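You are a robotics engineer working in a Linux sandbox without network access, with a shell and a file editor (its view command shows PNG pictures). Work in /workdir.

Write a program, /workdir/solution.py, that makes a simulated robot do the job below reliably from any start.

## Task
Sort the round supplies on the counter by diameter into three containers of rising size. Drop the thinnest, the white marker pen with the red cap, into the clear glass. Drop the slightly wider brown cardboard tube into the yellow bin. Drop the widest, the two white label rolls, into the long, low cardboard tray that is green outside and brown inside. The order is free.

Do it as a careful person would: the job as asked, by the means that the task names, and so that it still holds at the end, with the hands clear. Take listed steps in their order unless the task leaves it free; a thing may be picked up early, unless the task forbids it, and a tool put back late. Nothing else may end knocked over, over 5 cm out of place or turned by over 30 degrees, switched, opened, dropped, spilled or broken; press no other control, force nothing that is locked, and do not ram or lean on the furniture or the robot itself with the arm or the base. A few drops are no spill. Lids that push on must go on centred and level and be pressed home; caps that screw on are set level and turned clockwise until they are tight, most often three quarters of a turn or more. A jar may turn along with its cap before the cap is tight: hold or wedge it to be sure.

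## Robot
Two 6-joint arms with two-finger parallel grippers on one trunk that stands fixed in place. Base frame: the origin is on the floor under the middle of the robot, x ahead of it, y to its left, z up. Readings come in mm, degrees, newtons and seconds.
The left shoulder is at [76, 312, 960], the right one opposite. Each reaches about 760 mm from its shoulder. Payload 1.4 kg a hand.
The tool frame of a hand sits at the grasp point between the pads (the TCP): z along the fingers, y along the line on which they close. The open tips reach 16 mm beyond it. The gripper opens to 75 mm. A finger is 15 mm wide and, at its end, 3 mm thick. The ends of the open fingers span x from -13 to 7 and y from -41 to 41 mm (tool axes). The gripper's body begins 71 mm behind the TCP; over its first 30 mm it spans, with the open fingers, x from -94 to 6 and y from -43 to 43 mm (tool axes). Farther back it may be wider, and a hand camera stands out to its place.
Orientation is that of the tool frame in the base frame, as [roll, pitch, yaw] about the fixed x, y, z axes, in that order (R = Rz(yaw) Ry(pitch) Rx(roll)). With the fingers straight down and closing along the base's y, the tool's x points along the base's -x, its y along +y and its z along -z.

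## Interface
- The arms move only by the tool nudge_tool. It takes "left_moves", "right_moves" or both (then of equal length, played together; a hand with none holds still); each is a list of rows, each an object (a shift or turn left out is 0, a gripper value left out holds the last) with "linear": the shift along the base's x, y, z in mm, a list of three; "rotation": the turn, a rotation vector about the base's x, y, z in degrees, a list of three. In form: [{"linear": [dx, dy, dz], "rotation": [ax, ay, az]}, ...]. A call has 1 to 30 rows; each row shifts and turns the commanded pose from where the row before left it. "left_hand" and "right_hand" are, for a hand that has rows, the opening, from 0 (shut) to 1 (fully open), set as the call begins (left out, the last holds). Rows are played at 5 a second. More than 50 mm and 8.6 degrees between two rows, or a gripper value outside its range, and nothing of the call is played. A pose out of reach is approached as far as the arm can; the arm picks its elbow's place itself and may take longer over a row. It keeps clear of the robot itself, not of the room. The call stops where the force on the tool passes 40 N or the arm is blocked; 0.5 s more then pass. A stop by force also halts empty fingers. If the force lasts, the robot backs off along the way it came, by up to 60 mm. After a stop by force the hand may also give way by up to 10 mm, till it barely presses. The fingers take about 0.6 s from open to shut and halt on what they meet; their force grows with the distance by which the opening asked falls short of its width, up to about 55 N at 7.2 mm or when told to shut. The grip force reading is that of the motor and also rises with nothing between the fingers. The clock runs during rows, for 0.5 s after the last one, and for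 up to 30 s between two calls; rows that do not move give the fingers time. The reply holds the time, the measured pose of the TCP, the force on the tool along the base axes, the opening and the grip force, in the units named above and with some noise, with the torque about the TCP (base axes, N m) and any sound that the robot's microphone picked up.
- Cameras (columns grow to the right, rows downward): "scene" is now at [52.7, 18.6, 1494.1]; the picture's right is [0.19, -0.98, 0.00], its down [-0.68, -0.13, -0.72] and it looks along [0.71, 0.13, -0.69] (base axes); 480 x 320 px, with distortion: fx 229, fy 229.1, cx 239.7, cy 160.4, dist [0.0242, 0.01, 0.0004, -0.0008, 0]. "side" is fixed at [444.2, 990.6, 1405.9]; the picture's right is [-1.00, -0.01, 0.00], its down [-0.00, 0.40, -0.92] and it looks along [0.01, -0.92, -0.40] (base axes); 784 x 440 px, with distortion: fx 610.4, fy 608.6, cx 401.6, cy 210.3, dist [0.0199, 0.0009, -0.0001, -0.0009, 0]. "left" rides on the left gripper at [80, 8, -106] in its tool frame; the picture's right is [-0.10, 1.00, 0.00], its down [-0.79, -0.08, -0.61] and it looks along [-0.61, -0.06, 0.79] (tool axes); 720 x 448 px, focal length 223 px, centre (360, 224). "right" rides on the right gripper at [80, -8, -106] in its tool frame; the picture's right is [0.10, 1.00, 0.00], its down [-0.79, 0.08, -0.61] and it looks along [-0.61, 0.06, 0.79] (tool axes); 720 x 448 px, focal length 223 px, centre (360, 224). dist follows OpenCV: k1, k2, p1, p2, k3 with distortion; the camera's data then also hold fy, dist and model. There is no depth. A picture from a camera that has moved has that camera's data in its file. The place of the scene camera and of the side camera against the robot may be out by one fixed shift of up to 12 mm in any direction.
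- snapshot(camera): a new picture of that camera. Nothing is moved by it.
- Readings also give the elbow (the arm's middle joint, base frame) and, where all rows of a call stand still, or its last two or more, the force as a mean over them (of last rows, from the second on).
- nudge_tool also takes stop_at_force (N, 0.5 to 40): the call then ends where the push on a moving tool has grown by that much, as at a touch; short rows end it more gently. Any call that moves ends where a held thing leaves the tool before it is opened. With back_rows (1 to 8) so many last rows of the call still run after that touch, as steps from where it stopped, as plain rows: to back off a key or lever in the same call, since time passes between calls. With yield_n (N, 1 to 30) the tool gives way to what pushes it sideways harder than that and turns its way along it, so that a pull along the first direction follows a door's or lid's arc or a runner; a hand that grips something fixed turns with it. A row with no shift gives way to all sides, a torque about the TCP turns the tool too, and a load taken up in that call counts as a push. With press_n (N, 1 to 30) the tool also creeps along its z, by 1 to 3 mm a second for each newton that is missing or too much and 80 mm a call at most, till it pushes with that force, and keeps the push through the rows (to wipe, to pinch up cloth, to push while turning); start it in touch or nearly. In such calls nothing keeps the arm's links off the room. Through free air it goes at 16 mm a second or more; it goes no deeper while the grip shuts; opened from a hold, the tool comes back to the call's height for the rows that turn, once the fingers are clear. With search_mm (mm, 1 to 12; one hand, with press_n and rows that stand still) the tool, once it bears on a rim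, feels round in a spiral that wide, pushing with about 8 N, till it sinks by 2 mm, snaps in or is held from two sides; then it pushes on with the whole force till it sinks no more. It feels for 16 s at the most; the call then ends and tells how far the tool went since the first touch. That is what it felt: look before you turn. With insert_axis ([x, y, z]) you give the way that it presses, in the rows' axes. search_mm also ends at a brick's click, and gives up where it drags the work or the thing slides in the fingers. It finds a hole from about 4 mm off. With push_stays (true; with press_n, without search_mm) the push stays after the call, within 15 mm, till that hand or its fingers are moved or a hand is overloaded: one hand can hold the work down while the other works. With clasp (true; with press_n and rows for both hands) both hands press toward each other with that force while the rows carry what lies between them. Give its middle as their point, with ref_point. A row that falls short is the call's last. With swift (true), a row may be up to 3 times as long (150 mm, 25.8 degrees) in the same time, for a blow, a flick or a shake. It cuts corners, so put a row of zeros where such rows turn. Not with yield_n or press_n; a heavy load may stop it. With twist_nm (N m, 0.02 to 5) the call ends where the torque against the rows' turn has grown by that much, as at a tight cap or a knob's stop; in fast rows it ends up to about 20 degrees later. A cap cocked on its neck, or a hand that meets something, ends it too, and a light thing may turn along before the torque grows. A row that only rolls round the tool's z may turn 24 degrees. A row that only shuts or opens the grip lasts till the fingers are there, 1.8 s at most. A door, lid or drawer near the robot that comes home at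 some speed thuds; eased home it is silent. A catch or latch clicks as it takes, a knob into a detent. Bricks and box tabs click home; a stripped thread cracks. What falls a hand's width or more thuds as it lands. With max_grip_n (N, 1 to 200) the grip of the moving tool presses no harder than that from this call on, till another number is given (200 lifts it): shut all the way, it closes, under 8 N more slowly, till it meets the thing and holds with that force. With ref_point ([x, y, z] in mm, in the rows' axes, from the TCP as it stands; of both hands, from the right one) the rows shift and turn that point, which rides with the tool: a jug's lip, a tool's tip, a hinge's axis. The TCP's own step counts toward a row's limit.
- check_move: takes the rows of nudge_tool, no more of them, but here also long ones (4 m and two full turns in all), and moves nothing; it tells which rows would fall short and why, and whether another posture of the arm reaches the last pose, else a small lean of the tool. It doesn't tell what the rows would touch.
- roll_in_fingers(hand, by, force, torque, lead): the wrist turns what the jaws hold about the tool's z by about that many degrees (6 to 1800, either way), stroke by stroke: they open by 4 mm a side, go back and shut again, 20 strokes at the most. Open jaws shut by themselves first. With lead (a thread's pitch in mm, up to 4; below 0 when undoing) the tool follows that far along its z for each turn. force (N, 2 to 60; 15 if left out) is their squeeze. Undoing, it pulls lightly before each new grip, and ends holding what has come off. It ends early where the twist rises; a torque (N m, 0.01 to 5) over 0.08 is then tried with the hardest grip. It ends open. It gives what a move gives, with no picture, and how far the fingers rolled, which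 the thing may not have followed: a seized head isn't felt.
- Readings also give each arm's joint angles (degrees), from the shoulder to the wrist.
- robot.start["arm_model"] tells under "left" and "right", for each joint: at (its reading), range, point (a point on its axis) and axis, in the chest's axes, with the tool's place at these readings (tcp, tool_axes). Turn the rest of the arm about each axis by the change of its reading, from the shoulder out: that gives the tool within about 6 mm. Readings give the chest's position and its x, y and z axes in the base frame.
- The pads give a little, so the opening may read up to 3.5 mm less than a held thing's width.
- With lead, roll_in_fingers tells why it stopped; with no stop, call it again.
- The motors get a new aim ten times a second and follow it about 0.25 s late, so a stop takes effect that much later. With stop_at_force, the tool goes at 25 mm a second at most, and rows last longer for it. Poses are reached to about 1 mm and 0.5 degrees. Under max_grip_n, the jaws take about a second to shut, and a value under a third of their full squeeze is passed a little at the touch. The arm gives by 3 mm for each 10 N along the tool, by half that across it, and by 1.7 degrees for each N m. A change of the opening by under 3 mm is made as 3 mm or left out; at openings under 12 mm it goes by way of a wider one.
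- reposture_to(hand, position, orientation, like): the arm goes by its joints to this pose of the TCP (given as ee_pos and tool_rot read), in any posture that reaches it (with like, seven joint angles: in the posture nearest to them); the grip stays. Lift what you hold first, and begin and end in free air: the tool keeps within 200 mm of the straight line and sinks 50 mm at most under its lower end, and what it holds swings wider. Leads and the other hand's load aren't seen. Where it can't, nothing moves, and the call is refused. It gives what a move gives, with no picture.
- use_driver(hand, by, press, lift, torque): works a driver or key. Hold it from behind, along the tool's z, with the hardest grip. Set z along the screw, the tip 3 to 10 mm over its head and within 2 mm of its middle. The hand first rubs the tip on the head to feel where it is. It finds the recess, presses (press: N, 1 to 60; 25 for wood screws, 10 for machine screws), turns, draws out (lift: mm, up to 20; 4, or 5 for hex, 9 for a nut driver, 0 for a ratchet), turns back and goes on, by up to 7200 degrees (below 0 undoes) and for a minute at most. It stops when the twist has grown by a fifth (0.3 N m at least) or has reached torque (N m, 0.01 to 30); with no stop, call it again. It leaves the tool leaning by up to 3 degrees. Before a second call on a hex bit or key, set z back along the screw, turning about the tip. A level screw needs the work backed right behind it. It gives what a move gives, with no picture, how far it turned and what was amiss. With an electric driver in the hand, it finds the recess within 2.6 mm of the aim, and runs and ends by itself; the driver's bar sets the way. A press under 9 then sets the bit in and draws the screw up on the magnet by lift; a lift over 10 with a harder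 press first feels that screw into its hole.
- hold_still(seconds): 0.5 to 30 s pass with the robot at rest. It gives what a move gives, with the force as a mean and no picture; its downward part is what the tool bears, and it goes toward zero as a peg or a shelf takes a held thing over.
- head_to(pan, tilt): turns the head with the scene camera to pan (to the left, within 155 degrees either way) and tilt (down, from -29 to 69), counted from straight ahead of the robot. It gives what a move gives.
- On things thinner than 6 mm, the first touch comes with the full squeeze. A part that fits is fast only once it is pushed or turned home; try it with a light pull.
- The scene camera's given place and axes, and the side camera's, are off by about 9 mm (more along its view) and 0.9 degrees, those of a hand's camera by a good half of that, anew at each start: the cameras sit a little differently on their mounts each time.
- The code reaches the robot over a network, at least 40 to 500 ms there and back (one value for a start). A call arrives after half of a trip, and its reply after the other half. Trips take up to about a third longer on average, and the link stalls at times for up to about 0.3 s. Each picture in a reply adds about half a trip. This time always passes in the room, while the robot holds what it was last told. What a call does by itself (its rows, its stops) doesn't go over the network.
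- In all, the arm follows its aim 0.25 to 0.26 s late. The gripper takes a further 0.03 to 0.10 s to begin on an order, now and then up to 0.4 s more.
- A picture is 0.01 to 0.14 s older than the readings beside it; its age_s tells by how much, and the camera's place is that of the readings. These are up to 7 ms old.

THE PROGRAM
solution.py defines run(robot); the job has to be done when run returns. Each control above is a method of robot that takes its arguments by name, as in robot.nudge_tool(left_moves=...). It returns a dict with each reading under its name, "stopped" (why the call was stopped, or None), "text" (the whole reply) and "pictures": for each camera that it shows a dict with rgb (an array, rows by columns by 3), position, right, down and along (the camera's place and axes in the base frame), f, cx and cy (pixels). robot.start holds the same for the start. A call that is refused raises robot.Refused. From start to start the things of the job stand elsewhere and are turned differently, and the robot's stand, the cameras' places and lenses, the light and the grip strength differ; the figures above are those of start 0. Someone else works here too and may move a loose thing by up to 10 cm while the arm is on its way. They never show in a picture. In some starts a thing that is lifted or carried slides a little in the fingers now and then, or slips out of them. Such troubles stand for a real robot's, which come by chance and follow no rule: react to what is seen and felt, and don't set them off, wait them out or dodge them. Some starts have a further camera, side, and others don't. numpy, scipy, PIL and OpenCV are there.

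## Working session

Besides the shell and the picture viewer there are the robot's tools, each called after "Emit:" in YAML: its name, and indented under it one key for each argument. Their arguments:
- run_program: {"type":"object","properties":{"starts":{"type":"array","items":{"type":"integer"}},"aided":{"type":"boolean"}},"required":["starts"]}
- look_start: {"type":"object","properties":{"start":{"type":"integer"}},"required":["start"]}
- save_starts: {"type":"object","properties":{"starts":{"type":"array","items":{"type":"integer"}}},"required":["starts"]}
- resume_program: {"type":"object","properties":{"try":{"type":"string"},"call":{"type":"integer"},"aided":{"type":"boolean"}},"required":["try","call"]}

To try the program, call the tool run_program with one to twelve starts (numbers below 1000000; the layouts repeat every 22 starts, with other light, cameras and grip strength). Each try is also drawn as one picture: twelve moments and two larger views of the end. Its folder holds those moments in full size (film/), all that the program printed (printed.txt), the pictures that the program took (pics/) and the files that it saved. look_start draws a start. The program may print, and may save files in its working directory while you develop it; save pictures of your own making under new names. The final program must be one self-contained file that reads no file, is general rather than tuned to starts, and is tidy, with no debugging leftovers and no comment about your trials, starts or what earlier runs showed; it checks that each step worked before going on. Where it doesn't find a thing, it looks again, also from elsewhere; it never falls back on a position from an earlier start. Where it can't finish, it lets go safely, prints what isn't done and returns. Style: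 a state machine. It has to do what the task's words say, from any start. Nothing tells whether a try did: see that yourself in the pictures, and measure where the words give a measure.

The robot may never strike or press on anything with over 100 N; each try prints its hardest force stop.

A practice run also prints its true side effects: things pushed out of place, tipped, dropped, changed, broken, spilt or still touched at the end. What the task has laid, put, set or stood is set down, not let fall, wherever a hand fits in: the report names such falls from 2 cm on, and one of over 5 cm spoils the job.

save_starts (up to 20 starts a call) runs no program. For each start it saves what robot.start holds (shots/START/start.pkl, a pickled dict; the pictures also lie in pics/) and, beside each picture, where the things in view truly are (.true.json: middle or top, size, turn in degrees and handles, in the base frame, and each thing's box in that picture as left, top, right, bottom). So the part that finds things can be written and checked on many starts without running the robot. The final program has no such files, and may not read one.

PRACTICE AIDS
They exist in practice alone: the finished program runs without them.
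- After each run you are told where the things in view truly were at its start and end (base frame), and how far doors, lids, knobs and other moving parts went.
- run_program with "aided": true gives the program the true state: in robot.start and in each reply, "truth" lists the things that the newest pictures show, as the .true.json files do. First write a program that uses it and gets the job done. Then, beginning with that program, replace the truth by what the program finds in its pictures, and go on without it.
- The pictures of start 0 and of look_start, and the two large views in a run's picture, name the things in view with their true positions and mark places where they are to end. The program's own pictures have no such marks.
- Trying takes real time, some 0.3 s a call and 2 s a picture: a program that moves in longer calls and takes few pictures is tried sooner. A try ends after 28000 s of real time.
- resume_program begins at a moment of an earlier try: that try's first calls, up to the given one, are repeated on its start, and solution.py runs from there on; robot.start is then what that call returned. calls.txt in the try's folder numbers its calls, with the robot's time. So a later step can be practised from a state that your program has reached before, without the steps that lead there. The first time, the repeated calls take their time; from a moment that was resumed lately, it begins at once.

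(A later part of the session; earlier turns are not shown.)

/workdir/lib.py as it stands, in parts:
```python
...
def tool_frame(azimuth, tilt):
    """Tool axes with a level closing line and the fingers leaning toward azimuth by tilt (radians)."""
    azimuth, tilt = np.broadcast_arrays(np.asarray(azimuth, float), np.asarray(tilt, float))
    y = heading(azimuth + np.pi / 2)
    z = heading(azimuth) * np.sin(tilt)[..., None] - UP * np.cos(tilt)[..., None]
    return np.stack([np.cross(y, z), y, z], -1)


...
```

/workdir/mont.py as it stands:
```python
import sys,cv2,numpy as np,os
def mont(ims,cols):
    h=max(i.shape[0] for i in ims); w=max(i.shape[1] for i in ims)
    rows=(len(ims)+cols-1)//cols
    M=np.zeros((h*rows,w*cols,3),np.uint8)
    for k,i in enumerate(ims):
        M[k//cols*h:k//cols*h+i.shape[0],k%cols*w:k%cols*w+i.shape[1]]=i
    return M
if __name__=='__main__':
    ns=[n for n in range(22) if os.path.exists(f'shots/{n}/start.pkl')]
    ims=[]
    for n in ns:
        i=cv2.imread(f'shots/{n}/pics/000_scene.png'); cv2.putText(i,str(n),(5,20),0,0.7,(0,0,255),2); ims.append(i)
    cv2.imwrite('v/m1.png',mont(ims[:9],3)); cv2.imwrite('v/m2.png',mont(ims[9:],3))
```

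View /workdir/v/a.png

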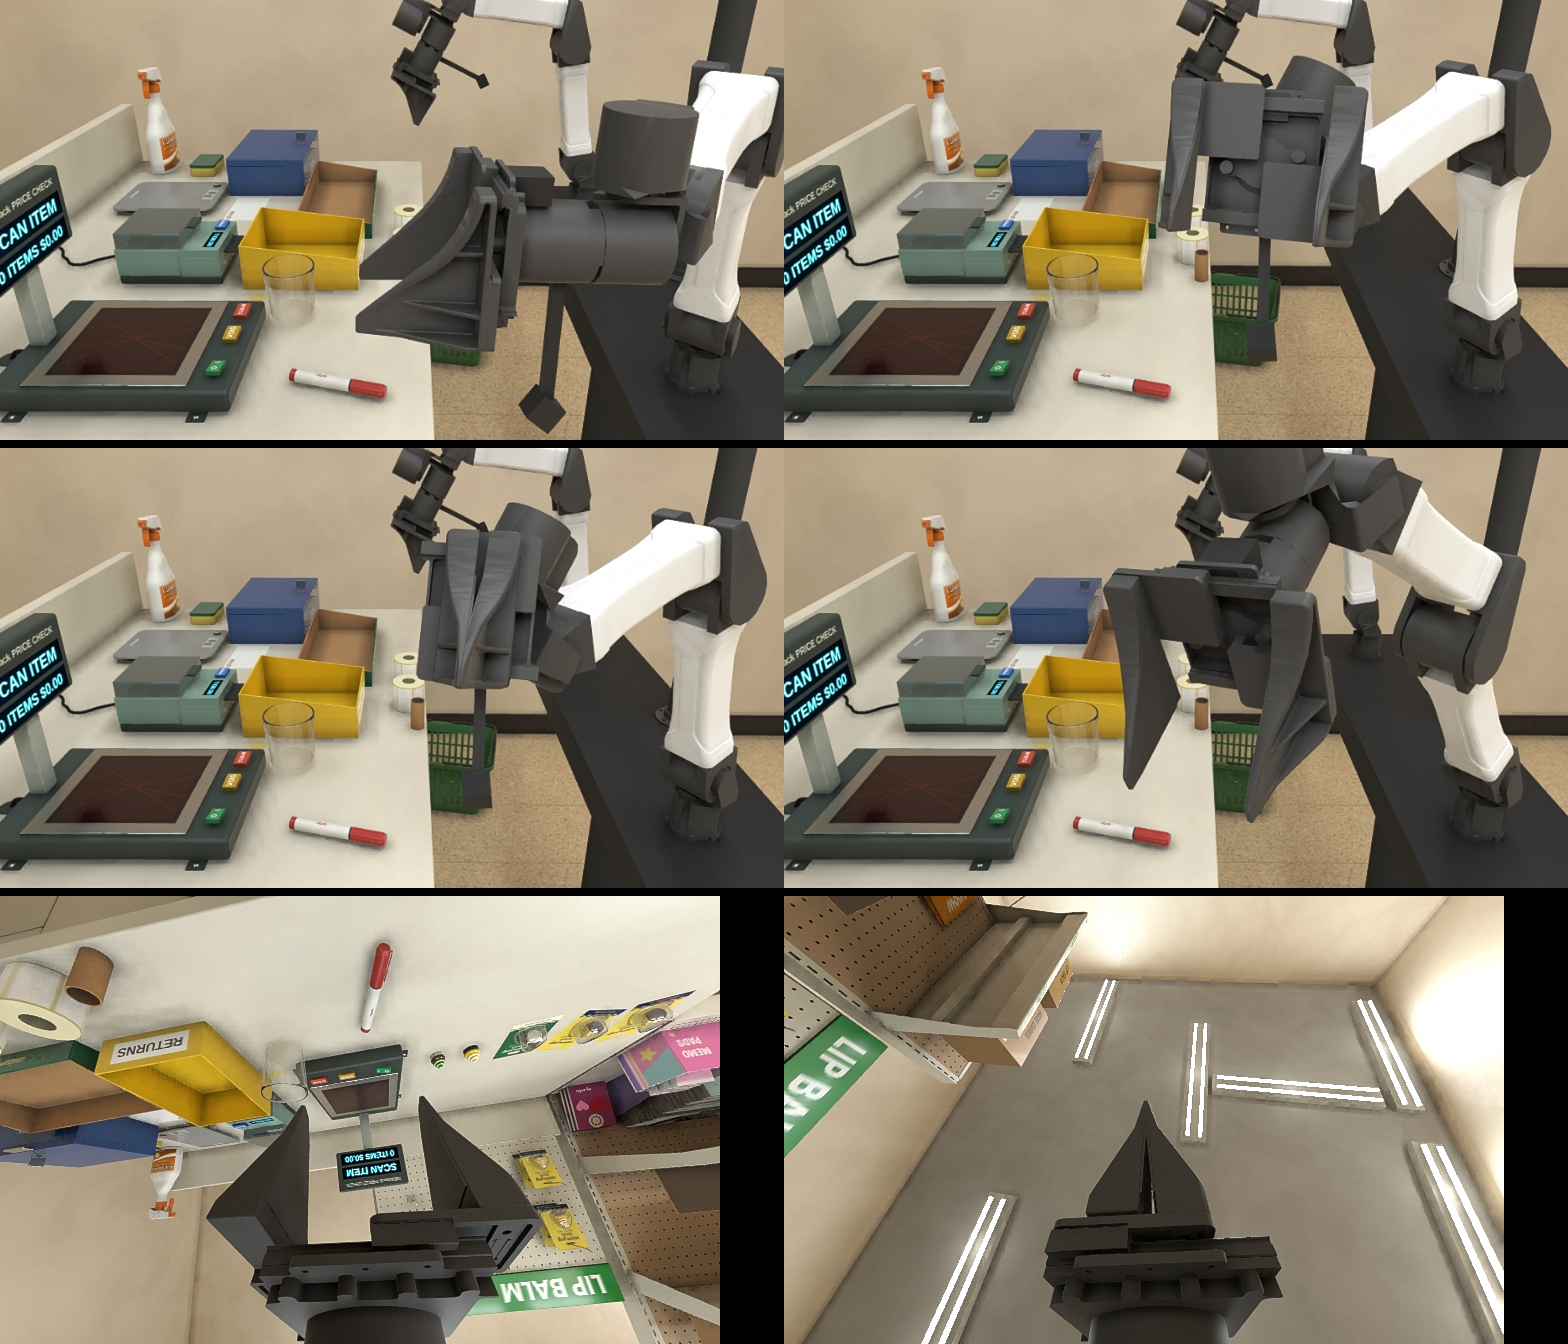

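```bash
cd /workdir; cat > dev.py <<'E'
import json,cv2,numpy as np
def loadpic(path):
    p=json.load(open(path+'.json'))
    for k in('position','right','down','along'): p[k]=np.array(p[k])
    p['rgb']=cv2.imread(path+'.png')[...,::-1].copy()
    return p
def proj(p,P):
    d=np.asarray(P,float)-p['position']; z=d@p['along']; x=d@p['right']/z; y=d@p['down']/z
    if 'dist' in p:
        k1,k2,p1,p2,k3=p['dist']; r2=x*x+y*y; g=1+r2*(k1+r2*(k2+r2*k3))
        x,y=x*g+2*p1*x*y+p2*(r2+2*x*x),y*g+p1*(r2+2*y*y)+2*p2*x*y
    return np.stack([p['f']*x+p['cx'],p.get('fy',p['f'])*y+p['cy']],-1),z
E
python3 - <<'E'
from dev import *
from lib import *
from mont import mont
d='runs/003_start0/pics/'
out=[]
for f,pos,rpy,gap in (('006_side',[480,620,1180],[0,90,0],75),('008_side',[450,690,1260],[1.4,66.6,75.8],75)):
    p=loadpic(d+f); im=cv2.resize(p['rgb'][...,::-1],None,fx=2,fy=2,interpolation=cv2.INTER_CUBIC)
    im=np.clip(255*(im/255.)**0.6,0,255).astype(np.uint8)
    R=tool_frame(0,np.radians(90)) if f[2]=='6' else tool_frame(np.radians(75),np.radians(113))
    def line(pts,c):
        uv=proj(p,np.array(pts,float)@R.T+pos)[0]*2
        cv2.polylines(im,[uv.round().astype(np.int32)],False,c,1)
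    for s in(1,-1):
        g=gap/2*s
        line([[0,g,16],[7,g,-8],[6,g,-64],[-94,g,-64],[-94,g,-55],[-13,g,5],[0,g,16]],(0,255,0) if s>0 else (255,0,0))
        line([[0,g+3*s,16],[6,g+24*s,-60],[6,g,-64]],(0,255,255))
    for z in(-71,-101): line([[6,43,z],[6,-43,z],[-94,-43,z],[-94,43,z],[6,43,z]],(0,0,255))
    line([[0,0,0],[0,0,-106],[80,8,-106],[80,8,-96]],(255,0,255))
    line([[-44,0,-71],[-44,0,-166],[-94,0,-166],[-130,0,-166]],(255,255,0))
    out.append(im[:,600:1568])
cv2.imwrite('v/a.png',mont(out,2))
E
```

```text
(no output)
```

View /workdir/v/a.png

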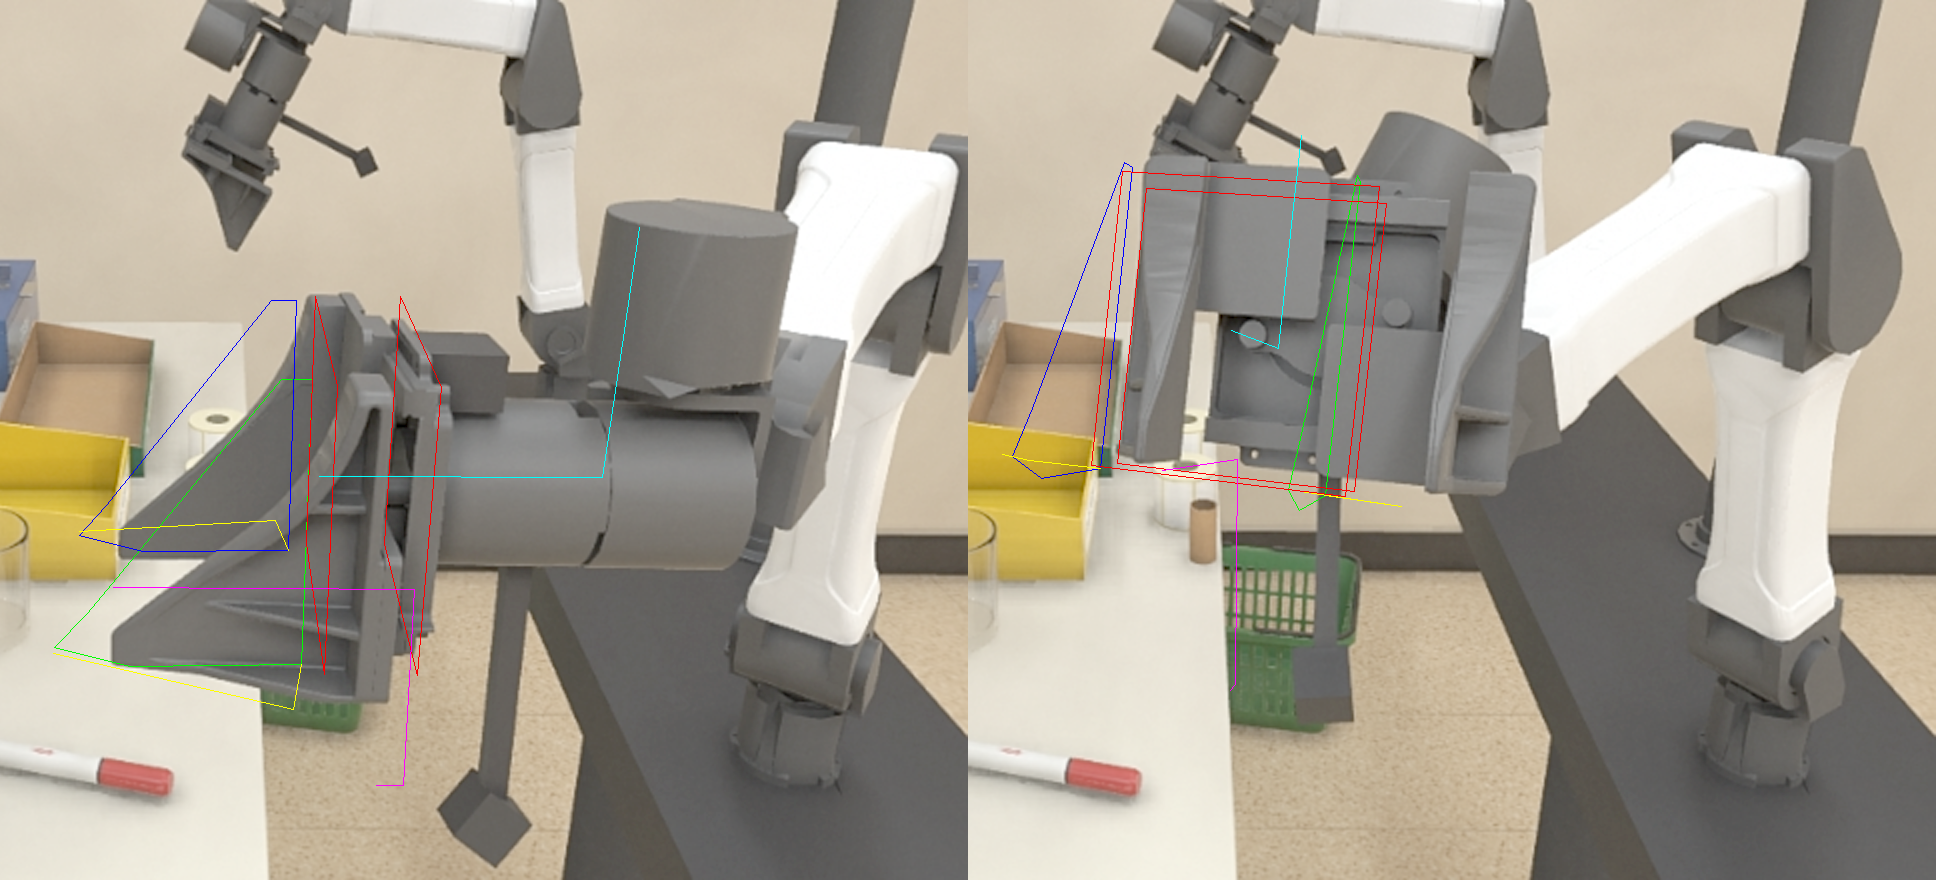

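```bash
cd /workdir
cat > src/p0_head.py <<'E'
"""Sort the round supplies on the counter: marker to the glass, tube to the bin, label rolls to the tray.

Lengths are in mm and angles in radians unless a name or comment says otherwise.
"""
from dataclasses import dataclass, replace

import cv2
import numpy as np
from scipy.spatial.transform import Rotation

HANDS = ("left", "right")
UP = np.array([0.0, 0.0, 1.0])
COUNTER = 860.0
FULL_GAP = 75.0
FINGERTIP = 16.0


@dataclass(frozen=True)
class Supply:
    """A kind of round thing to be sorted."""
    radius: float
    length: float
    count: int
    home: str
    squeeze: float
    gap: float


@dataclass(frozen=True)
class Container:
    """A kind of container: half extents, rim height at the back and at the front, floor height."""
    half_x: float
    half_y: float
    back: float
    front: float
    floor: float


SUPPLIES = {
    "tube": Supply(radius=12.7, length=54.0, count=1, home="bin", squeeze=10.0, gap=55.0),
    "roll": Supply(radius=30.0, length=54.0, count=2, home="tray", squeeze=20.0, gap=FULL_GAP),
    "marker": Supply(radius=9.0, length=135.0, count=1, home="glass", squeeze=25.0, gap=42.0),
}
CONTAINERS = {
    "bin": Container(half_x=100.0, half_y=85.0, back=85.0, front=65.0, floor=6.0),
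    "tray": Container(half_x=75.0, half_y=160.0, back=60.0, front=35.0, floor=2.0),
    "glass": Container(half_x=39.5, half_y=39.5, back=92.0, front=92.0, floor=15.0),
}


# ---------------------------------------------------------------- geometry

def unit(v):
    v = np.asarray(v, float)
    return v / np.maximum(np.linalg.norm(v, axis=-1, keepdims=True), 1e-9)


def dot(a, b):
    return np.sum(a * b, -1)


def heading(angle):
    """Level unit vectors at these angles from the base's x."""
    angle = np.asarray(angle, float)
    return np.stack([np.cos(angle), np.sin(angle), np.zeros_like(angle)], -1)


def wrap(angle):
    return (angle + np.pi) % (2 * np.pi) - np.pi


def grid(*values):
    """Every combination of the given values, as one flat array for each argument."""
    return [g.ravel() for g in np.meshgrid(*(np.asarray(v, float) for v in values), indexing="ij")]


def turn(vector):
    return Rotation.from_rotvec(vector).as_matrix()


def angle_between(rot_a, rot_b):
    return np.arccos(np.clip((np.sum(rot_a * rot_b, (-1, -2)) - 1) / 2, -1, 1))


def tool_frame(azimuth, tilt):
    """Tool axes with a level closing line, the fingers leaning from straight down toward azimuth by tilt."""
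    azimuth, tilt = np.broadcast_arrays(np.asarray(azimuth, float), np.asarray(tilt, float))
    y = heading(azimuth + np.pi / 2)
    z = heading(azimuth) * np.sin(tilt)[..., None] - UP * np.cos(tilt)[..., None]
    return np.stack([np.cross(y, z), y, z], -1)


@dataclass(eq=False)
class Thing:
    """A supply (its middle and its axis) or a container (the middle of its foot and its front-to-back axis)."""
    kind: str
    centre: np.ndarray
    axis: np.ndarray
    score: float = 0.0

    @property
    def upright(self):
        return abs(self.axis[2]) > 0.7

    def local(self, points):
        """A container's own coordinates of points."""
        return (points - self.centre) @ np.stack([self.axis, np.cross(UP, self.axis), UP], -1)

    def inset(self, points):
        """How far points lie inside a container's walls, seen from above."""
        size, local = CONTAINERS[self.kind], self.local(points)
        if self.kind == "glass":
            return size.half_x - np.hypot(local[..., 0], local[..., 1])
        beyond = np.abs(local[..., :2]) - [size.half_x, size.half_y]
        return -np.linalg.norm(np.maximum(beyond, 0), axis=-1) - np.minimum(beyond.max(-1), 0)

    def distance(self, points):
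        """Distance from points to a supply's surface or a container's walls."""
        if self.kind in CONTAINERS:
            above = np.maximum(points[..., 2] - self.centre[2] - CONTAINERS[self.kind].back, 0)
            return np.hypot(self.inset(points) - 1.5, above) - 2.0
        size, offset = SUPPLIES[self.kind], points - self.centre
        along = offset @ self.axis
        radial = np.sqrt(np.maximum(dot(offset, offset) - along ** 2, 0)) - size.radius
        axial = np.abs(along) - size.length / 2
        return np.hypot(np.maximum(radial, 0), np.maximum(axial, 0)) + np.minimum(np.maximum(radial, axial), 0)

    def moved(self, pos, rot):
        """This thing, given in a frame with that pose, in the outer frame."""
        return replace(self, centre=pos + rot @ self.centre, axis=rot @ self.axis)

    def seen_from(self, pos, rot):
        return replace(self, centre=rot.T @ (self.centre - pos), axis=rot.T @ self.axis)

E
cat > src/p1_arm.py <<'E'

# ---------------------------------------------------------------- the arms

class Arm:
    """Closed-form kinematics of one arm, built from the robot's arm model.

    A posture is: the yaw of the arm's plane, the slopes of its three links, the hand's side swing and its roll.
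    """

    def __init__(self, hand, model, chest):
        point = np.array(model["point"], float) + chest
        axis = np.array(model["axis"], float)
        tool = np.array(model["tool_axes"], float).T
        self.hand = hand
        self.side = 1.0 if hand == "left" else -1.0
        self.base = point[0] * [1, 1, 0]
        outward = unit(np.cross(axis[1], UP))
        wrist = point[6] + axis[6] * ((point[5] - point[6]) @ axis[6])
        self.wrist = tool.T @ (wrist - np.array(model["tcp"]) - chest)
        shoulder, elbow, pitch, wrist, swing = (
            complex(p @ outward, p[2])
            for p in (point[1] - self.base, point[3] - self.base, point[4] - self.base, wrist - self.base,
                      unit(np.cross(tool[:, 2], axis[1]))))
        self.shoulder = shoulder
        self.links = np.array([abs(elbow - shoulder), abs(pitch - elbow), (wrist - pitch) / swing])
        slopes = np.angle([elbow - shoulder, pitch - elbow, swing])
        self.zero = np.radians(model["at"])[[1, 3, 4]] + np.diff(slopes, prepend=0.0)
        limits = np.radians(model["range"])
        self.pitch_limits = limits[[1, 3, 4]]
        self.wrist_limits = np.ptp(limits[[5, 6]], axis=1) / 2

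    def solve(self, pos, rot):
        """The posture for tool poses, and its slack: degrees to a joint's limit or mm to full stretch."""
        wrist = pos + rot @ self.wrist - self.base
        yaw = np.arctan2(wrist[..., 1], wrist[..., 0])
        normal = heading(yaw + np.pi / 2)
        y, z = rot[..., 1], rot[..., 2]
        swing = unit(np.cross(z, normal))
        side = np.arcsin(np.clip(dot(z, normal), -1, 1))
        roll = np.arctan2(dot(y, swing), dot(y, np.cross(swing, z)))
        last = np.arctan2(swing[..., 2], dot(swing, heading(yaw)))
        span = (np.hypot(wrist[..., 0], wrist[..., 1]) + 1j * wrist[..., 2]
                - self.links[2] * np.exp(1j * last) - self.shoulder)
        upper, fore, reach = self.links[0].real, self.links[1].real, np.abs(span)
        first = np.angle(span) + np.arccos(np.clip((upper ** 2 + reach ** 2 - fore ** 2) / (2 * upper * reach), -1, 1))
        posture = np.stack([yaw, first, np.angle(span - upper * np.exp(1j * first)), last, side, roll], -1)
        joints = wrap(self.zero - np.diff(posture[..., 1:4], axis=-1, prepend=0.0))
        room = np.concatenate([joints - self.pitch_limits[:, 0], self.pitch_limits[:, 1] - joints,
                               self.wrist_limits - np.abs(posture[..., 4:])], -1)
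        return posture, np.minimum(np.degrees(room.min(-1)), upper + fore - reach)

    def joints(self, posture):
        """Shoulder, elbow, wrist pitch joint and wrist centre, and the axis of the side swing."""
        chain = self.shoulder + np.cumsum(self.links * np.exp(1j * posture[..., 1:4]), -1)
        chain = np.concatenate([np.full_like(chain[..., :1], self.shoulder), chain], -1)
        outward = heading(posture[..., 0])
        points = self.base + outward[..., None, :] * chain.real[..., None] + UP * chain.imag[..., None]
        return points, outward * np.cos(posture[..., 3:4]) + UP * np.sin(posture[..., 3:4])

    def pose(self, posture):
        points, swing = self.joints(posture)
        normal = heading(posture[..., 0] + np.pi / 2)
        side, roll = posture[..., 4:5], posture[..., 5:6]
        z = np.cross(normal, swing) * np.cos(side) + normal * np.sin(side)
        y = np.cross(swing, z) * np.cos(roll) + swing * np.sin(roll)
        rot = np.stack([np.cross(y, z), y, z], -1)
        return points[..., 3, :] - rot @ self.wrist, rot

    def link_balls(self, posture):
        """Centres and radii of balls that cover the forearm and the wrist."""
        points, swing = self.joints(posture)
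        elbow, pitch, wrist = (points[..., i, :] for i in (1, 2, 3))
        centres = [elbow + (pitch - elbow) * s for s in np.linspace(0, 1, 6)]
        centres += [(pitch + wrist) / 2 + swing * 15, wrist + swing * 45, wrist + swing * 70]
        return np.stack(centres, -2), np.array([50, 38, 36, 36, 38, 45, 45, 40, 40], float)

    def hand_balls(self, gap):
        """Centres (tool frame) and radii of balls that cover the fingers, the gripper's body and its camera."""
        balls = []
        for s in (1, -1):
            face = gap / 2
            for a, b, count in (((5, face + 1.5, 14.5, 1.5), (2, face + 4, -64, 4), 10),
                                ((3, face + 3, 6, 2), (2, face + 20, -64, 5), 9),
                                ((-4, face + 1.5, 14.5, 1.5), (-52, face + 7, -46, 7), 8),
                                ((-62, face + 8, -56, 9), (-86, face + 9, -66, 10), 3),
                                ((-15, face + 15, -66, 10), (-55, face + 12, -66, 10), 3),
                                ((-8, 32, -85, 17), (-80, 32, -85, 17), 4)):
                balls.append(np.linspace(a, b, count) * [1, s, 1, 1])
        for a, b, count in (((-8, 0, -82, 17), (-80, 0, -82, 17), 3),
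                            ((-44, 0, -115, 34), (-44, 0, -190, 34), 4),
                            ((-10, 0, -118, 9), (68, 7 * self.side, -116, 9), 8),
                            ((87, 8 * self.side, -116, 22), (87, 8 * self.side, -116, 22), 1)):
            balls.append(np.linspace(a, b, count))
        balls = np.concatenate(balls)
        return balls[:, :3], balls[:, 3]


def load_balls(load):
    """Centres (tool frame) and radii of balls that cover a held supply."""
    size = SUPPLIES[load.kind]
    radius = min(size.radius, 10.0)
    along = np.linspace(radius - size.length / 2, size.length / 2 - radius, int(size.length / 12) + 1)
    across = unit(np.cross(load.axis, [0, 1, 0]) if abs(load.axis[1]) < 0.7 else np.cross(load.axis, [1, 0, 0]))
    ring = turn(np.outer(np.linspace(0, 2 * np.pi, 12 if size.radius > 10 else 1, endpoint=False), load.axis)) @ across
    centres = load.centre + along[:, None, None] * load.axis + ring * (size.radius - radius)
    return centres.reshape(-1, 3), np.full(centres.size // 3, radius)

E
cat > src/p2_plan.py <<'E'

# ---------------------------------------------------------------- planning

MIN_SLACK = 3.0
MIN_CLEARANCE = 4.0


@dataclass
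class Stroke:
    """A tool pose, and the straight way out of it (which is also the way in)."""
    pos: np.ndarray
    rot: np.ndarray
    way_out: np.ndarray
    cost: float


class Planner:
    """Finds grasps, places and paths that one arm can reach without touching the given obstacles."""

    def __init__(self, arm, obstacles):
        self.arm, self.obstacles = arm, obstacles

    def check(self, pos, rot, gap, load=None):
        """Joint slack, clearance from the obstacles, and the robot's height over the counter, for many poses."""
        posture, slack = self.arm.solve(pos, rot)
        clearance, height = np.full(len(pos), -99.0), np.full(len(pos), -99.0)
        ok = np.flatnonzero(slack > -MIN_SLACK)
        centres, radii = self.arm.hand_balls(gap)
        link_centres, link_radii = self.arm.link_balls(posture[ok])
        own = len(link_radii) + len(radii)
        if load is not None:
            centres, radii = (np.concatenate(pair) for pair in zip((centres, radii), load_balls(load)))
        centres = np.concatenate([link_centres, pos[ok, None] + centres @ rot[ok].transpose(0, 2, 1)], 1)
        radii = np.concatenate([link_radii, radii])
        low = centres[..., 2] - radii
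        height[ok] = low[:, :own].min(1) - COUNTER
        near = low < COUNTER + 150
        room = np.full(low.shape, 50.0)
        for obstacle in self.obstacles:
            room[near] = np.minimum(room[near], obstacle.distance(centres[near]) - np.broadcast_to(radii, low.shape)[near])
        clearance[ok] = room.min(1)
        return slack, clearance, height

    def strain(self, slack, clearance, height):
        """A cost for being near limits and obstacles; infinite where a pose is ruled out."""
        cost = np.maximum(12 - slack, 0) * 0.15 + np.maximum(20 - clearance, 0) ** 2 * 0.02
        return np.where((slack > MIN_SLACK) & (clearance > MIN_CLEARANCE) & (height > 1.0), cost, np.inf)

    def strokes(self, pos, rot, cost, ways_out, gap, load=None, keep=60):
        """The candidate poses that can be entered and left along one of their ways out, the cheapest first."""
        reachable = np.flatnonzero(self.arm.solve(pos, rot)[1] > MIN_SLACK)
        total = cost[reachable] + self.strain(*self.check(pos[reachable], rot[reachable], gap, load))
        best = reachable[np.argsort(total)[:min(keep, np.isfinite(total).sum())]]
        if not len(best):
            return []
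        ways = ways_out[best]
        samples = pos[best, None, None] + ways[:, :, None] * np.linspace(0, 1, 7)[:, None]
        turned = np.broadcast_to(rot[best, None, None], samples.shape + (3,))
        along = self.strain(*self.check(samples.reshape(-1, 3), turned.reshape(-1, 3, 3), gap, load))
        along = along.reshape(samples.shape[:-1]).max(-1) + 0.1 * np.arange(ways.shape[1])
        found = [Stroke(pos[i], rot[i], way[np.argmin(extra)], cost[i] + extra.min())
                 for i, way, extra in zip(best, ways, along) if np.isfinite(extra.min())]
        return sorted(found, key=lambda stroke: stroke.cost)

    def ways_out(self, pos, rise):
        """Ways up by rise, from upright to leaning back toward the arm's base."""
        back = unit((self.arm.base - pos) * [1, 1, 0])
        return (UP + back[:, None] * np.array([0.0, 0.3, 0.6, 0.9])[:, None]) * np.reshape(rise, (-1, 1, 1))

    def azimuth(self, point):
        return np.arctan2(point[1] - self.arm.base[1], point[0] - self.arm.base[0])

    def grasps(self, thing, tilt, shift=0.0):
        """Grasps with this tilt; a lying thing is held shift away from its middle, toward the fingers' lean."""
        size, outward = SUPPLIES[thing.kind], self.azimuth(thing.centre)
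        if thing.upright:
            azimuth = outward + np.radians(np.arange(-90, 91, 7.5))
            rot = tool_frame(azimuth, tilt)
            pos = np.tile(thing.centre + UP * (size.length / 2 - (20 if thing.kind == "roll" else 14)), (len(rot), 1))
            cost = 0.5 * np.abs(azimuth - outward)
        else:
            flip, lean, skew = grid([0, np.pi], np.radians([0, -7, 7, -14, 14]), np.radians([0, -12, 12, -24, 24]))
            along = np.arctan2(thing.axis[1], thing.axis[0]) + flip
            rot = turn(heading(along + skew) * lean[:, None]) @ tool_frame(along + skew, tilt)
            pos = thing.centre + heading(along) * shift
            tips = np.array([[x, y * (size.gap / 2 + 3), FINGERTIP] for x in (-6, 7) for y in (-1, 1)])
            short = COUNTER + 2.0 - pos[:, 2] - (rot[:, 2] @ tips.T).min(1)
            pos = pos + rot[..., 2] * (np.maximum(short, 0) / rot[:, 2, 2])[:, None]
            cost = 12 * np.abs(lean) + 14 * np.abs(skew) + 0.2 * np.abs(wrap(along - outward))
        return self.strokes(pos, rot, cost, self.ways_out(pos, 70.0), size.gap, keep=12)

    def places(self, load, container, keep=60):
        """Tool poses that hold the load (given in the tool frame) just over the container's floor."""
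        size, box = SUPPLIES[load.kind], CONTAINERS[container.kind]
        if container.kind == "glass":
            axis = load.axis * np.sign(load.axis @ load.centre)
            lean, toward, spin, drop = grid(np.radians([0, 6, 12, 18, 24]), np.radians(np.arange(0, 360, 45)),
                                            np.radians(np.arange(0, 360, 10)), [4, 10, 16, 24, 32])
            wanted = heading(toward) * np.sin(lean)[:, None] - UP * np.cos(lean)[:, None]
            middle = container.centre + UP * (box.floor + box.back) / 2
            low = box.floor + drop + size.radius * np.sin(lean)
            end = middle + wanted * ((middle[2] - COUNTER - low) / np.cos(lean))[:, None]
            centre = end - wanted * size.length / 2
            cost = 6.0 * lean + 0.12 * drop + 0.2 * np.maximum(drop - 16, 0)
            chosen = (lean > 0) | (toward == 0)
        else:
            axis = load.axis
            span_x, span_y = box.half_x - size.radius - 15, box.half_y - size.radius - 25
            x, y, pitch, spin, drop = grid(np.linspace(-span_x, span_x, 7 if span_x > 40 else 3),
                                           np.linspace(-span_y, span_y, 7), [0, 1],
                                           np.radians(np.arange(0, 360, 12)), [2, 10, 18])
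            wanted, centre, cost, chosen = None, None, None, None
        across = unit(np.cross(wanted, axis) + 1e-6)
        rot = turn(wanted * spin[:, None]) @ turn(across * -np.arccos(np.clip(wanted @ axis, -1, 1))[:, None])
        pos = centre - rot @ load.centre
        rise = (box.back + 22 - low) / np.cos(lean)
        ways = -wanted[:, None] * rise[:, None, None]
        return self.strokes(pos[chosen], rot[chosen], cost[chosen], ways[chosen], 2 * size.radius + 14, load, keep)

E
```

```text
(no output)
```

```bash
cd /workdir; cat > src/p2_plan.py <<'E'

# ---------------------------------------------------------------- planning

MIN_SLACK = 3.0
MIN_CLEARANCE = 4.0
MARKER_HOLD = 33.0


@dataclass
class Stroke:
    """A tool pose, and the straight way out of it, which is also the way in."""
    pos: np.ndarray
    rot: np.ndarray
    way_out: np.ndarray
    cost: float


def as_held(thing, pos, rot):
    """A supply in the tool frame, once the closing pads have centred it and squared it up."""
    load = thing.seen_from(pos, rot)
    return replace(load, centre=load.centre * [1, 0, 1], axis=unit(load.axis * [1, 0, 1]))


def half_height(kind, axis):
    """How far a supply with this axis reaches below its middle."""
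    size, steep = SUPPLIES[kind], np.abs(axis[..., 2])
    return size.length / 2 * steep + size.radius * np.sqrt(np.maximum(1 - steep ** 2, 0))


class Planner:
    """Finds grasps, places and paths that one arm can reach without touching the given obstacles."""

    def __init__(self, arm, obstacles):
        self.arm, self.obstacles = arm, obstacles

    def check(self, pos, rot, gap, load=None):
        """Joint slack, clearance from the obstacles and the robot's height over the counter, for many poses."""
        posture, slack = self.arm.solve(pos, rot)
        centres, radii = self.arm.hand_balls(gap)
        link_centres, link_radii = self.arm.link_balls(posture)
        own = len(link_radii) + len(radii)
        if load is not None:
            centres, radii = (np.concatenate(pair) for pair in zip((centres, radii), load_balls(load)))
        centres = np.concatenate([link_centres, pos[:, None] + centres @ rot.transpose(0, 2, 1)], 1)
        radii = np.broadcast_to(np.concatenate([link_radii, radii]), centres.shape[:2])
        low = centres[..., 2] - radii - COUNTER
        near = low < 140
        room = np.full(low.shape, 50.0)
        if self.obstacles:
            points = centres[near]
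            room[near] = np.min([obstacle.distance(points) for obstacle in self.obstacles], 0) - radii[near]
        return slack, room.min(1), low[:, :own].min(1)

    def strain(self, pos, rot, gap, load):
        """A cost for being near limits and obstacles; infinite where a pose is ruled out."""
        slack, clearance, height = self.check(pos, rot, gap, load)
        cost = np.maximum(12 - slack, 0) * 0.15 + np.maximum(20 - clearance, 0) ** 2 * 0.02
        return np.where((slack > MIN_SLACK) & (clearance > MIN_CLEARANCE) & (height > 1.0), cost, np.inf)

    def best_stroke(self, pos, rot, cost, ways_out, gap, load=None):
        """The cheapest of the candidate poses that can be entered along one of its ways out, or None."""
        reachable = np.flatnonzero(np.isfinite(cost) & (self.arm.solve(pos, rot)[1] > MIN_SLACK))
        total = cost[reachable] + self.strain(pos[reachable], rot[reachable], gap, load)
        ranked = np.argsort(total)[:np.isfinite(total).sum()]
        best = None
        for batch in np.split(ranked, range(20, min(len(ranked), 400), 20)):
            if not len(batch) or len(batch) > 20 or (best and best.cost <= total[batch[0]]):
                break
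            index = reachable[batch]
            samples = pos[index, None, None] + ways_out[index, :, None] * np.linspace(0, 1, 8)[:, None]
            turned = np.broadcast_to(rot[index, None, None], samples.shape + (3,))
            along = self.strain(samples.reshape(-1, 3), turned.reshape(-1, 3, 3), gap, load)
            along = along.reshape(samples.shape[:-1]).max(-1) + 0.1 * np.arange(ways_out.shape[1]) + cost[index, None]
            i, way = np.unravel_index(np.argmin(along), along.shape)
            if along[i, way] < (best.cost if best else np.inf):
                best = Stroke(pos[index[i]], rot[index[i]], ways_out[index[i], way], along[i, way])
        return best

    @staticmethod
    def ways_out(rot, rise):
        """Ways up by rise that stay in the plane of the fingers, from upright to leaning back."""
        back = unit(np.cross(UP, rot[..., 1]))
        up = np.cross(rot[..., 1], back)
        return (up[:, None] + back[:, None] * np.array([0, 0.3, 0.6, 0.9])[:, None]) * np.reshape(rise, (-1, 1, 1))

    def azimuth(self, point):
        return np.arctan2(point[1] - self.arm.base[1], point[0] - self.arm.base[0])

    def grasp(self, thing, tilt, shift):
        """The best grasp with this tilt; a lying thing is held shift beyond its middle."""
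        size, outward = SUPPLIES[thing.kind], self.azimuth(thing.centre)
        if thing.upright:
            swing = np.radians(np.arange(-90, 91, 7.5))
            rot = tool_frame(outward + swing, tilt)
            pos = np.tile(thing.centre + UP * (size.length / 2 - 10 - size.radius / 3), (len(rot), 1))
            cost = 0.5 * np.abs(swing)
        else:
            flip, lean, skew = grid([0, np.pi], np.radians([0, -7, 7, -14, 14]), np.radians([0, -12, 12, -24, 24]))
            along = np.arctan2(thing.axis[1], thing.axis[0]) + flip
            rot = turn(heading(along + skew) * lean[:, None]) @ tool_frame(along + skew, tilt)
            pos = thing.centre + heading(along) * shift
            tips = np.array([[x, y * (size.gap / 2 + 3), FINGERTIP] for x in (-6, 7) for y in (-1, 1)])
            short = COUNTER + 2.0 - pos[:, 2] - (rot[:, 2] @ tips.T).min(1)
            pos = pos + rot[..., 2] * (np.maximum(short, 0) / rot[:, 2, 2])[:, None]
            cost = 12 * np.abs(lean) + 14 * np.abs(skew) + 0.2 * np.abs(wrap(along - outward))
        return self.best_stroke(pos, rot, cost, self.ways_out(rot, 70.0), size.gap)

    def place(self, load, container):
        """The best tool pose that holds the load (given in the tool frame) just over the container's floor."""
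        candidates = self.into_glass if container.kind == "glass" else self.into_box
        return self.best_stroke(*candidates(load, container), SUPPLIES[load.kind].gap, load)

    @staticmethod
    def into_glass(load, glass):
        size, box = SUPPLIES[load.kind], CONTAINERS[glass.kind]
        lean, toward, spin, drop = grid(np.radians([0, 6, 12, 18, 24]), np.radians(np.arange(0, 360, 45)),
                                        np.radians(np.arange(0, 360, 10)), [5, 10, 16, 24, 34])
        down = heading(toward) * np.sin(lean)[:, None] - UP * np.cos(lean)[:, None]
        long_end = load.axis * np.sign(load.axis @ load.centre)
        rot = turn(down * spin[:, None]) @ turn(unit(np.cross(long_end, down)) * np.arccos(down @ long_end)[:, None])
        low = box.floor + drop + size.radius * np.sin(lean)
        depth = (box.back - low) / np.cos(lean)
        centre = glass.centre + UP * ((low + box.back) / 2)[:, None] + down * ((depth - size.length) / 2)[:, None]
        cost = np.where((lean > 0) | (toward == 0), 5.0 * lean + 0.1 * drop + 0.2 * np.maximum(drop - 16, 0), np.inf)
        return centre - rot @ load.centre, rot, cost, (-down * (depth + 25)[:, None])[:, None]

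    def into_box(self, load, container):
        size, box = SUPPLIES[load.kind], CONTAINERS[container.kind]
        reach_x, reach_y = box.half_x - size.radius - 20, box.half_y - size.radius - 25
        slope = np.arctan2(load.axis[0], load.axis[2])
        tilt = np.radians([0, -6, 6, -14, 14, 25])[:, None] + (slope + np.pi / 2 * np.arange(-2, 3))
        tilt = tilt[(tilt > -0.3) & (tilt < 1.15)]
        x, y, swing, tilt, drop = grid(np.linspace(-reach_x, reach_x, 3 + 4 * (reach_x > 40)),
                                       np.linspace(-reach_y, reach_y, 7), np.radians([-30, -15, 0, 15, 30]),
                                       tilt, [2, 9, 16])
        rot = tool_frame(self.azimuth(container.centre) + swing, tilt)
        axis = rot @ load.axis
        centre = (container.centre + np.outer(x, container.axis) + np.outer(y, np.cross(UP, container.axis))
                  + UP * (box.floor + drop + half_height(load.kind, axis))[:, None])
        askew = np.abs(wrap(4 * np.arccos(np.clip(axis[:, 2], -1, 1)))) / 4
        spread = (size.count - 1) * box.half_y * 0.44
        cost = (np.hypot(x, np.abs(y) - spread) * 0.015 + 0.5 * np.abs(swing) + 0.13 * drop + 0.4 * size.radius * askew)
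        return centre - rot @ load.centre, rot, cost, self.ways_out(rot, box.back + 18 - box.floor - drop)

    def job(self, thing, container, loaded):
        """The grasp that is cheapest together with the place it allows: (cost, grasp, tilt, shift), or None."""
        shifts = (MARKER_HOLD, -MARKER_HOLD) if thing.kind == "marker" else (0.0,)
        options = []
        for tilt, shift in zip(*grid(np.radians(np.arange(20 if thing.upright else -40, 61, 5)), shifts)):
            grasp = self.grasp(thing, tilt, shift)
            place = grasp and loaded.place(as_held(thing, grasp.pos, grasp.rot), container)
            if place:
                cost = grasp.cost + place.cost + 0.3 * angle_between(grasp.rot, place.rot) + 1.5 * (shift < 0)
                options.append((cost, grasp, tilt, shift, place))
        return min(options, key=lambda option: option[0], default=None)

    def path(self, start, goal, gap, load=None):
        """Poses from start to goal, by the joints and arched over what is in the way, or None."""
        ends = self.arm.solve(*(np.array(pair) for pair in zip(start, goal)))[0]
        s = np.linspace(0, 1, 41)[:, None]
        direct = ends[0] + (ends[1] - ends[0]) * s
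        arch = np.minimum(np.sin(np.pi * s) * 1.5, 1)
        high = self.arm.solve(self.arm.base + [420, 0, COUNTER + 260], tool_frame(0.0, np.radians(50)))[0]
        raised = (high - direct) * [0, 1, 1, 1, 0, 0]
        best, best_room = None, 0.0
        for lift, blend in ((0, 0), (20, 0), (40, 0), (70, 0), (0, 0.3), (20, 0.3), (0, 0.6), (0, 1.0)):
            pos, rot = self.arm.pose(direct + raised * arch * blend)
            pos = pos + UP * lift * arch
            slack, clearance, height = self.check(pos, rot, gap, load)
            if load is not None:
                height = np.minimum(height, (pos + rot @ load.centre)[:, 2] - half_height(load.kind, rot @ load.axis) - COUNTER)
            room = np.minimum(clearance, height)
            if slack.min() < min(1.0, slack[0], slack[-1]) - 0.1:
                continue
            if room.min() >= min(16.0, room[0] - 1, room[-1] - 1):
                return pos, rot
            if room.min() > best_room:
                best, best_room = (pos, rot), room.min()
        return best

E
cat src/p0_head.py src/p1_arm.py src/p2_plan.py > lib.py
cat >> dev.py <<'E'
import glob,pickle,os
NAMES={'marker pen':'marker','spent label core':'tube','label roll':'roll','water glass':'glass','returns bin':'bin','lip balm tray':'tray'}
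def things_from(truth,L):
    out=[]
    for t in truth:
        k=NAMES.get(t['name'])
        if not k or 'centre' not in t: continue
        c=np.array(t['centre']); yaw=np.radians(t['yaw'])
        if k in L.CONTAINERS:
            c=c*[1,1,0]+[0,0,860]; ax=L.heading(yaw+np.pi/2)
        elif k=='marker': ax=L.heading(yaw)
        else: ax=L.UP.copy()
        if not any(o.kind==k and np.linalg.norm(o.centre-c)<3 for o in out): out.append(L.Thing(k,c,ax))
    return out
def start_truth(n,L):
    T=[]
    for f in glob.glob(f'shots/{n}/pics/*.true.json'): T+=json.load(open(f))['things']
    return things_from(T,L)
LAYOUTS=[n for n in range(22) if n not in(3,13,21)]
E
cat > t_plan.py <<'E'
import lib as L, time
from lib import *
from dev import *
for n in LAYOUTS:
    s=pickle.load(open(f'shots/{n}/start.pkl','rb'))
    arms={h:Arm(h,s['arm_model'][h],np.array(s['chest position'])) for h in HANDS}
    W=start_truth(n,L)
    line=f'{n}:'
    t0=time.time()
    for k in('tube','roll','marker'):
        for th in [w for w in W if w.kind==k]:
            cont=[w for w in W if w.kind==SUPPLIES[k].home][0]
            res=[]
            for h in HANDS:
                P=Planner(arms[h],[w for w in W if w is not th])
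                j=P.job(th,cont,P)
                if j: res.append((j[0],h,j,P))
            if not res: line+=f' {k} NONE |'; continue
            c,h,(c,g,tilt,shift,p),P=min(res,key=lambda r:r[0])
            load=as_held(th,g.pos,g.rot); fin=load.moved(p.pos,p.rot)
            path=P.path((g.pos+g.way_out,g.rot),(p.pos+p.way_out,p.rot),2*SUPPLIES[k].radius,load)
            drop=fin.centre[2]-half_height(k,fin.axis)-860-CONTAINERS[cont.kind].floor
            line+=f' {k} {h[0]} g{g.cost:.1f} p{p.cost:.1f} t{np.degrees(tilt):.0f}>{np.degrees(np.arccos(-p.rot[2,2])):.0f} s{shift:.0f} lean{np.degrees(np.arccos(min(1,abs(fin.axis[2])))):.0f} d{drop:.0f} {"" if path else "NOPATH"}|'
            W.remove(th); W.append(fin)
    print(line,f'{time.time()-t0:.1f}s')
E
python3 t_plan.py
```

```text
0: tube l g0.0 p2.2 t45>45 s0 lean0 d2 | roll r g0.0 p0.3 t35>35 s0 lean0 d2 | roll r g0.0 p0.3 t35>35 s0 lean0 d2 | marker l g0.5 p1.6 t15>93 s33 lean12 d5 | 5.5s
1: tube r g0.0 p5.5 t50>56 s0 lean6 d16 | roll r g0.0 p0.3 t45>45 s0 lean0 d2 | roll r g0.0 p0.3 t45>45 s0 lean0 d2 | marker l g1.4 p0.5 t-25>65 s33 lean0 d5 | 4.3s
2: tube l g0.0 p0.8 t35>35 s0 lean0 d2 | roll r g0.0 p0.3 t40>40 s0 lean0 d2 | roll r g0.0 p0.3 t40>40 s0 lean0 d2 | marker l g0.1 p0.6 t40>50 s-33 lean0 d5 | 6.6s
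4: tube l g0.0 p2.2 t45>45 s0 lean0 d2 | roll r g0.0 p0.3 t35>35 s0 lean0 d2 | roll r g0.1 p0.3 t50>50 s0 lean0 d2 | marker l g0.0 p2.3 t35>58 s-33 lean12 d10 | 4.6s
5: tube l g0.0 p0.8 t35>35 s0 lean0 d2 | roll r g0.0 p0.3 t30>30 s0 lean0 d2 | roll r g0.0 p0.3 t35>35 s0 lean0 d2 | marker l g0.5 p1.1 t10>94 s33 lean6 d5 | 7.2s
6: tube l g0.4 p0.6 t45>45 s0 lean0 d2 | roll r g0.0 p0.3 t35>35 s0 lean0 d2 | roll r g0.0 p0.3 t35>35 s0 lean0 d2 | marker l g0.4 p0.5 t-40>50 s33 lean0 d5 | 5.8s
7: tube r g0.4 p0.7 t35>35 s0 lean0 d2 | roll r g0.0 p0.3 t25>25 s0 lean0 d2 | roll r g0.0 p0.3 t30>30 s0 lean0 d2 | marker l g0.3 p0.5 t0>90 s33 lean0 d5 | 6.8s
8: tube r g0.3 p1.4 t40>40 s0 lean0 d2 | roll r g0.0 p0.3 t35>35 s0 lean0 d2 | roll r g0.0 p0.3 t45>45 s0 lean0 d2 | marker l g0.4 p0.5 t0>90 s33 lean0 d5 | 5.9s
9: tube l g0.0 p2.2 t45>45 s0 lean0 d2 | roll r g0.0 p0.3 t30>30 s0 lean0 d2 | roll r g0.0 p0.3 t40>40 s0 lean0 d2 | marker l g1.0 p0.5 t-30>60 s33 lean0 d5 | 5.6s
10: tube l g0.0 p2.2 t50>50 s0 lean0 d9 | roll r g0.0 p0.3 t35>35 s0 lean0 d2 | roll r g0.0 p0.3 t50>50 s0 lean0 d2 | marker l g0.3 p1.6 t15>93 s33 lean12 d5 | 4.8s
11: tube r g0.0 p1.1 t40>40 s0 lean0 d2 | roll r g0.0 p0.3 t35>35 s0 lean0 d2 | roll r g0.0 p0.3 t40>40 s0 lean0 d2 | marker l g0.4 p0.5 t-40>50 s33 lean0 d5 | 5.9s
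12: tube r g0.0 p1.9 t40>40 s0 lean0 d9 | roll r g0.0 p0.3 t35>35 s0 lean0 d2 | roll r g0.0 p0.3 t45>45 s0 lean0 d2 | marker l g3.0 p0.7 t30>60 s-33 lean0 d5 | 4.6s
14: tube l g0.0 p1.1 t40>40 s0 lean0 d2 | roll r g0.0 p0.3 t35>35 s0 lean0 d2 | roll r g0.0 p0.3 t40>40 s0 lean0 d2 | marker l g0.3 p0.5 t0>90 s33 lean0 d5 | 5.8s
15: tube l g0.3 p0.7 t40>40 s0 lean0 d2 | roll r g0.0 p0.3 t25>25 s0 lean0 d2 | roll r g0.0 p0.3 t25>25 s0 lean0 d2 | marker l g0.4 p0.5 t-35>55 s33 lean0 d5 | 6.9s
16: tube r g3.8 p0.9 t40>40 s0 lean0 d2 | roll r g0.0 p0.3 t30>30 s0 lean0 d2 | roll r g0.0 p0.3 t50>50 s0 lean0 d2 | marker l g0.4 p0.5 t-30>60 s33 lean0 d5 | 6.7s
17: tube l g0.0 p2.5 t50>50 s0 lean0 d9 | roll r g0.0 p0.3 t45>45 s0 lean0 d2 | roll r g0.0 p0.3 t45>45 s0 lean0 d2 | marker l g0.5 p0.5 t-40>50 s33 lean0 d5 | 4.5s
18: tube l g0.0 p1.0 t40>40 s0 lean0 d2 | roll r g0.0 p0.3 t30>30 s0 lean0 d2 | roll r g0.0 p0.3 t40>40 s0 lean0 d2 | marker l g0.1 p0.9 t35>55 s-33 lean0 d5 | 7.3s
19: tube r g0.0 p1.6 t45>45 s0 lean0 d2 | roll r g0.0 p0.3 t35>35 s0 lean0 d2 | roll r g0.0 p0.3 t35>35 s0 lean0 d2 | marker l g0.7 p0.5 t-40>50 s33 lean0 d5 | 6.3s
20: tube l g0.0 p3.5 t55>55 s0 lean0 d16 | roll r g0.0 p0.3 t45>45 s0 lean0 d2 | roll r g0.0 p0.4 t45>45 s0 lean0 d2 | marker l g0.1 p2.6 t40>55 s-33 lean12 d10 | 4.1s
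```

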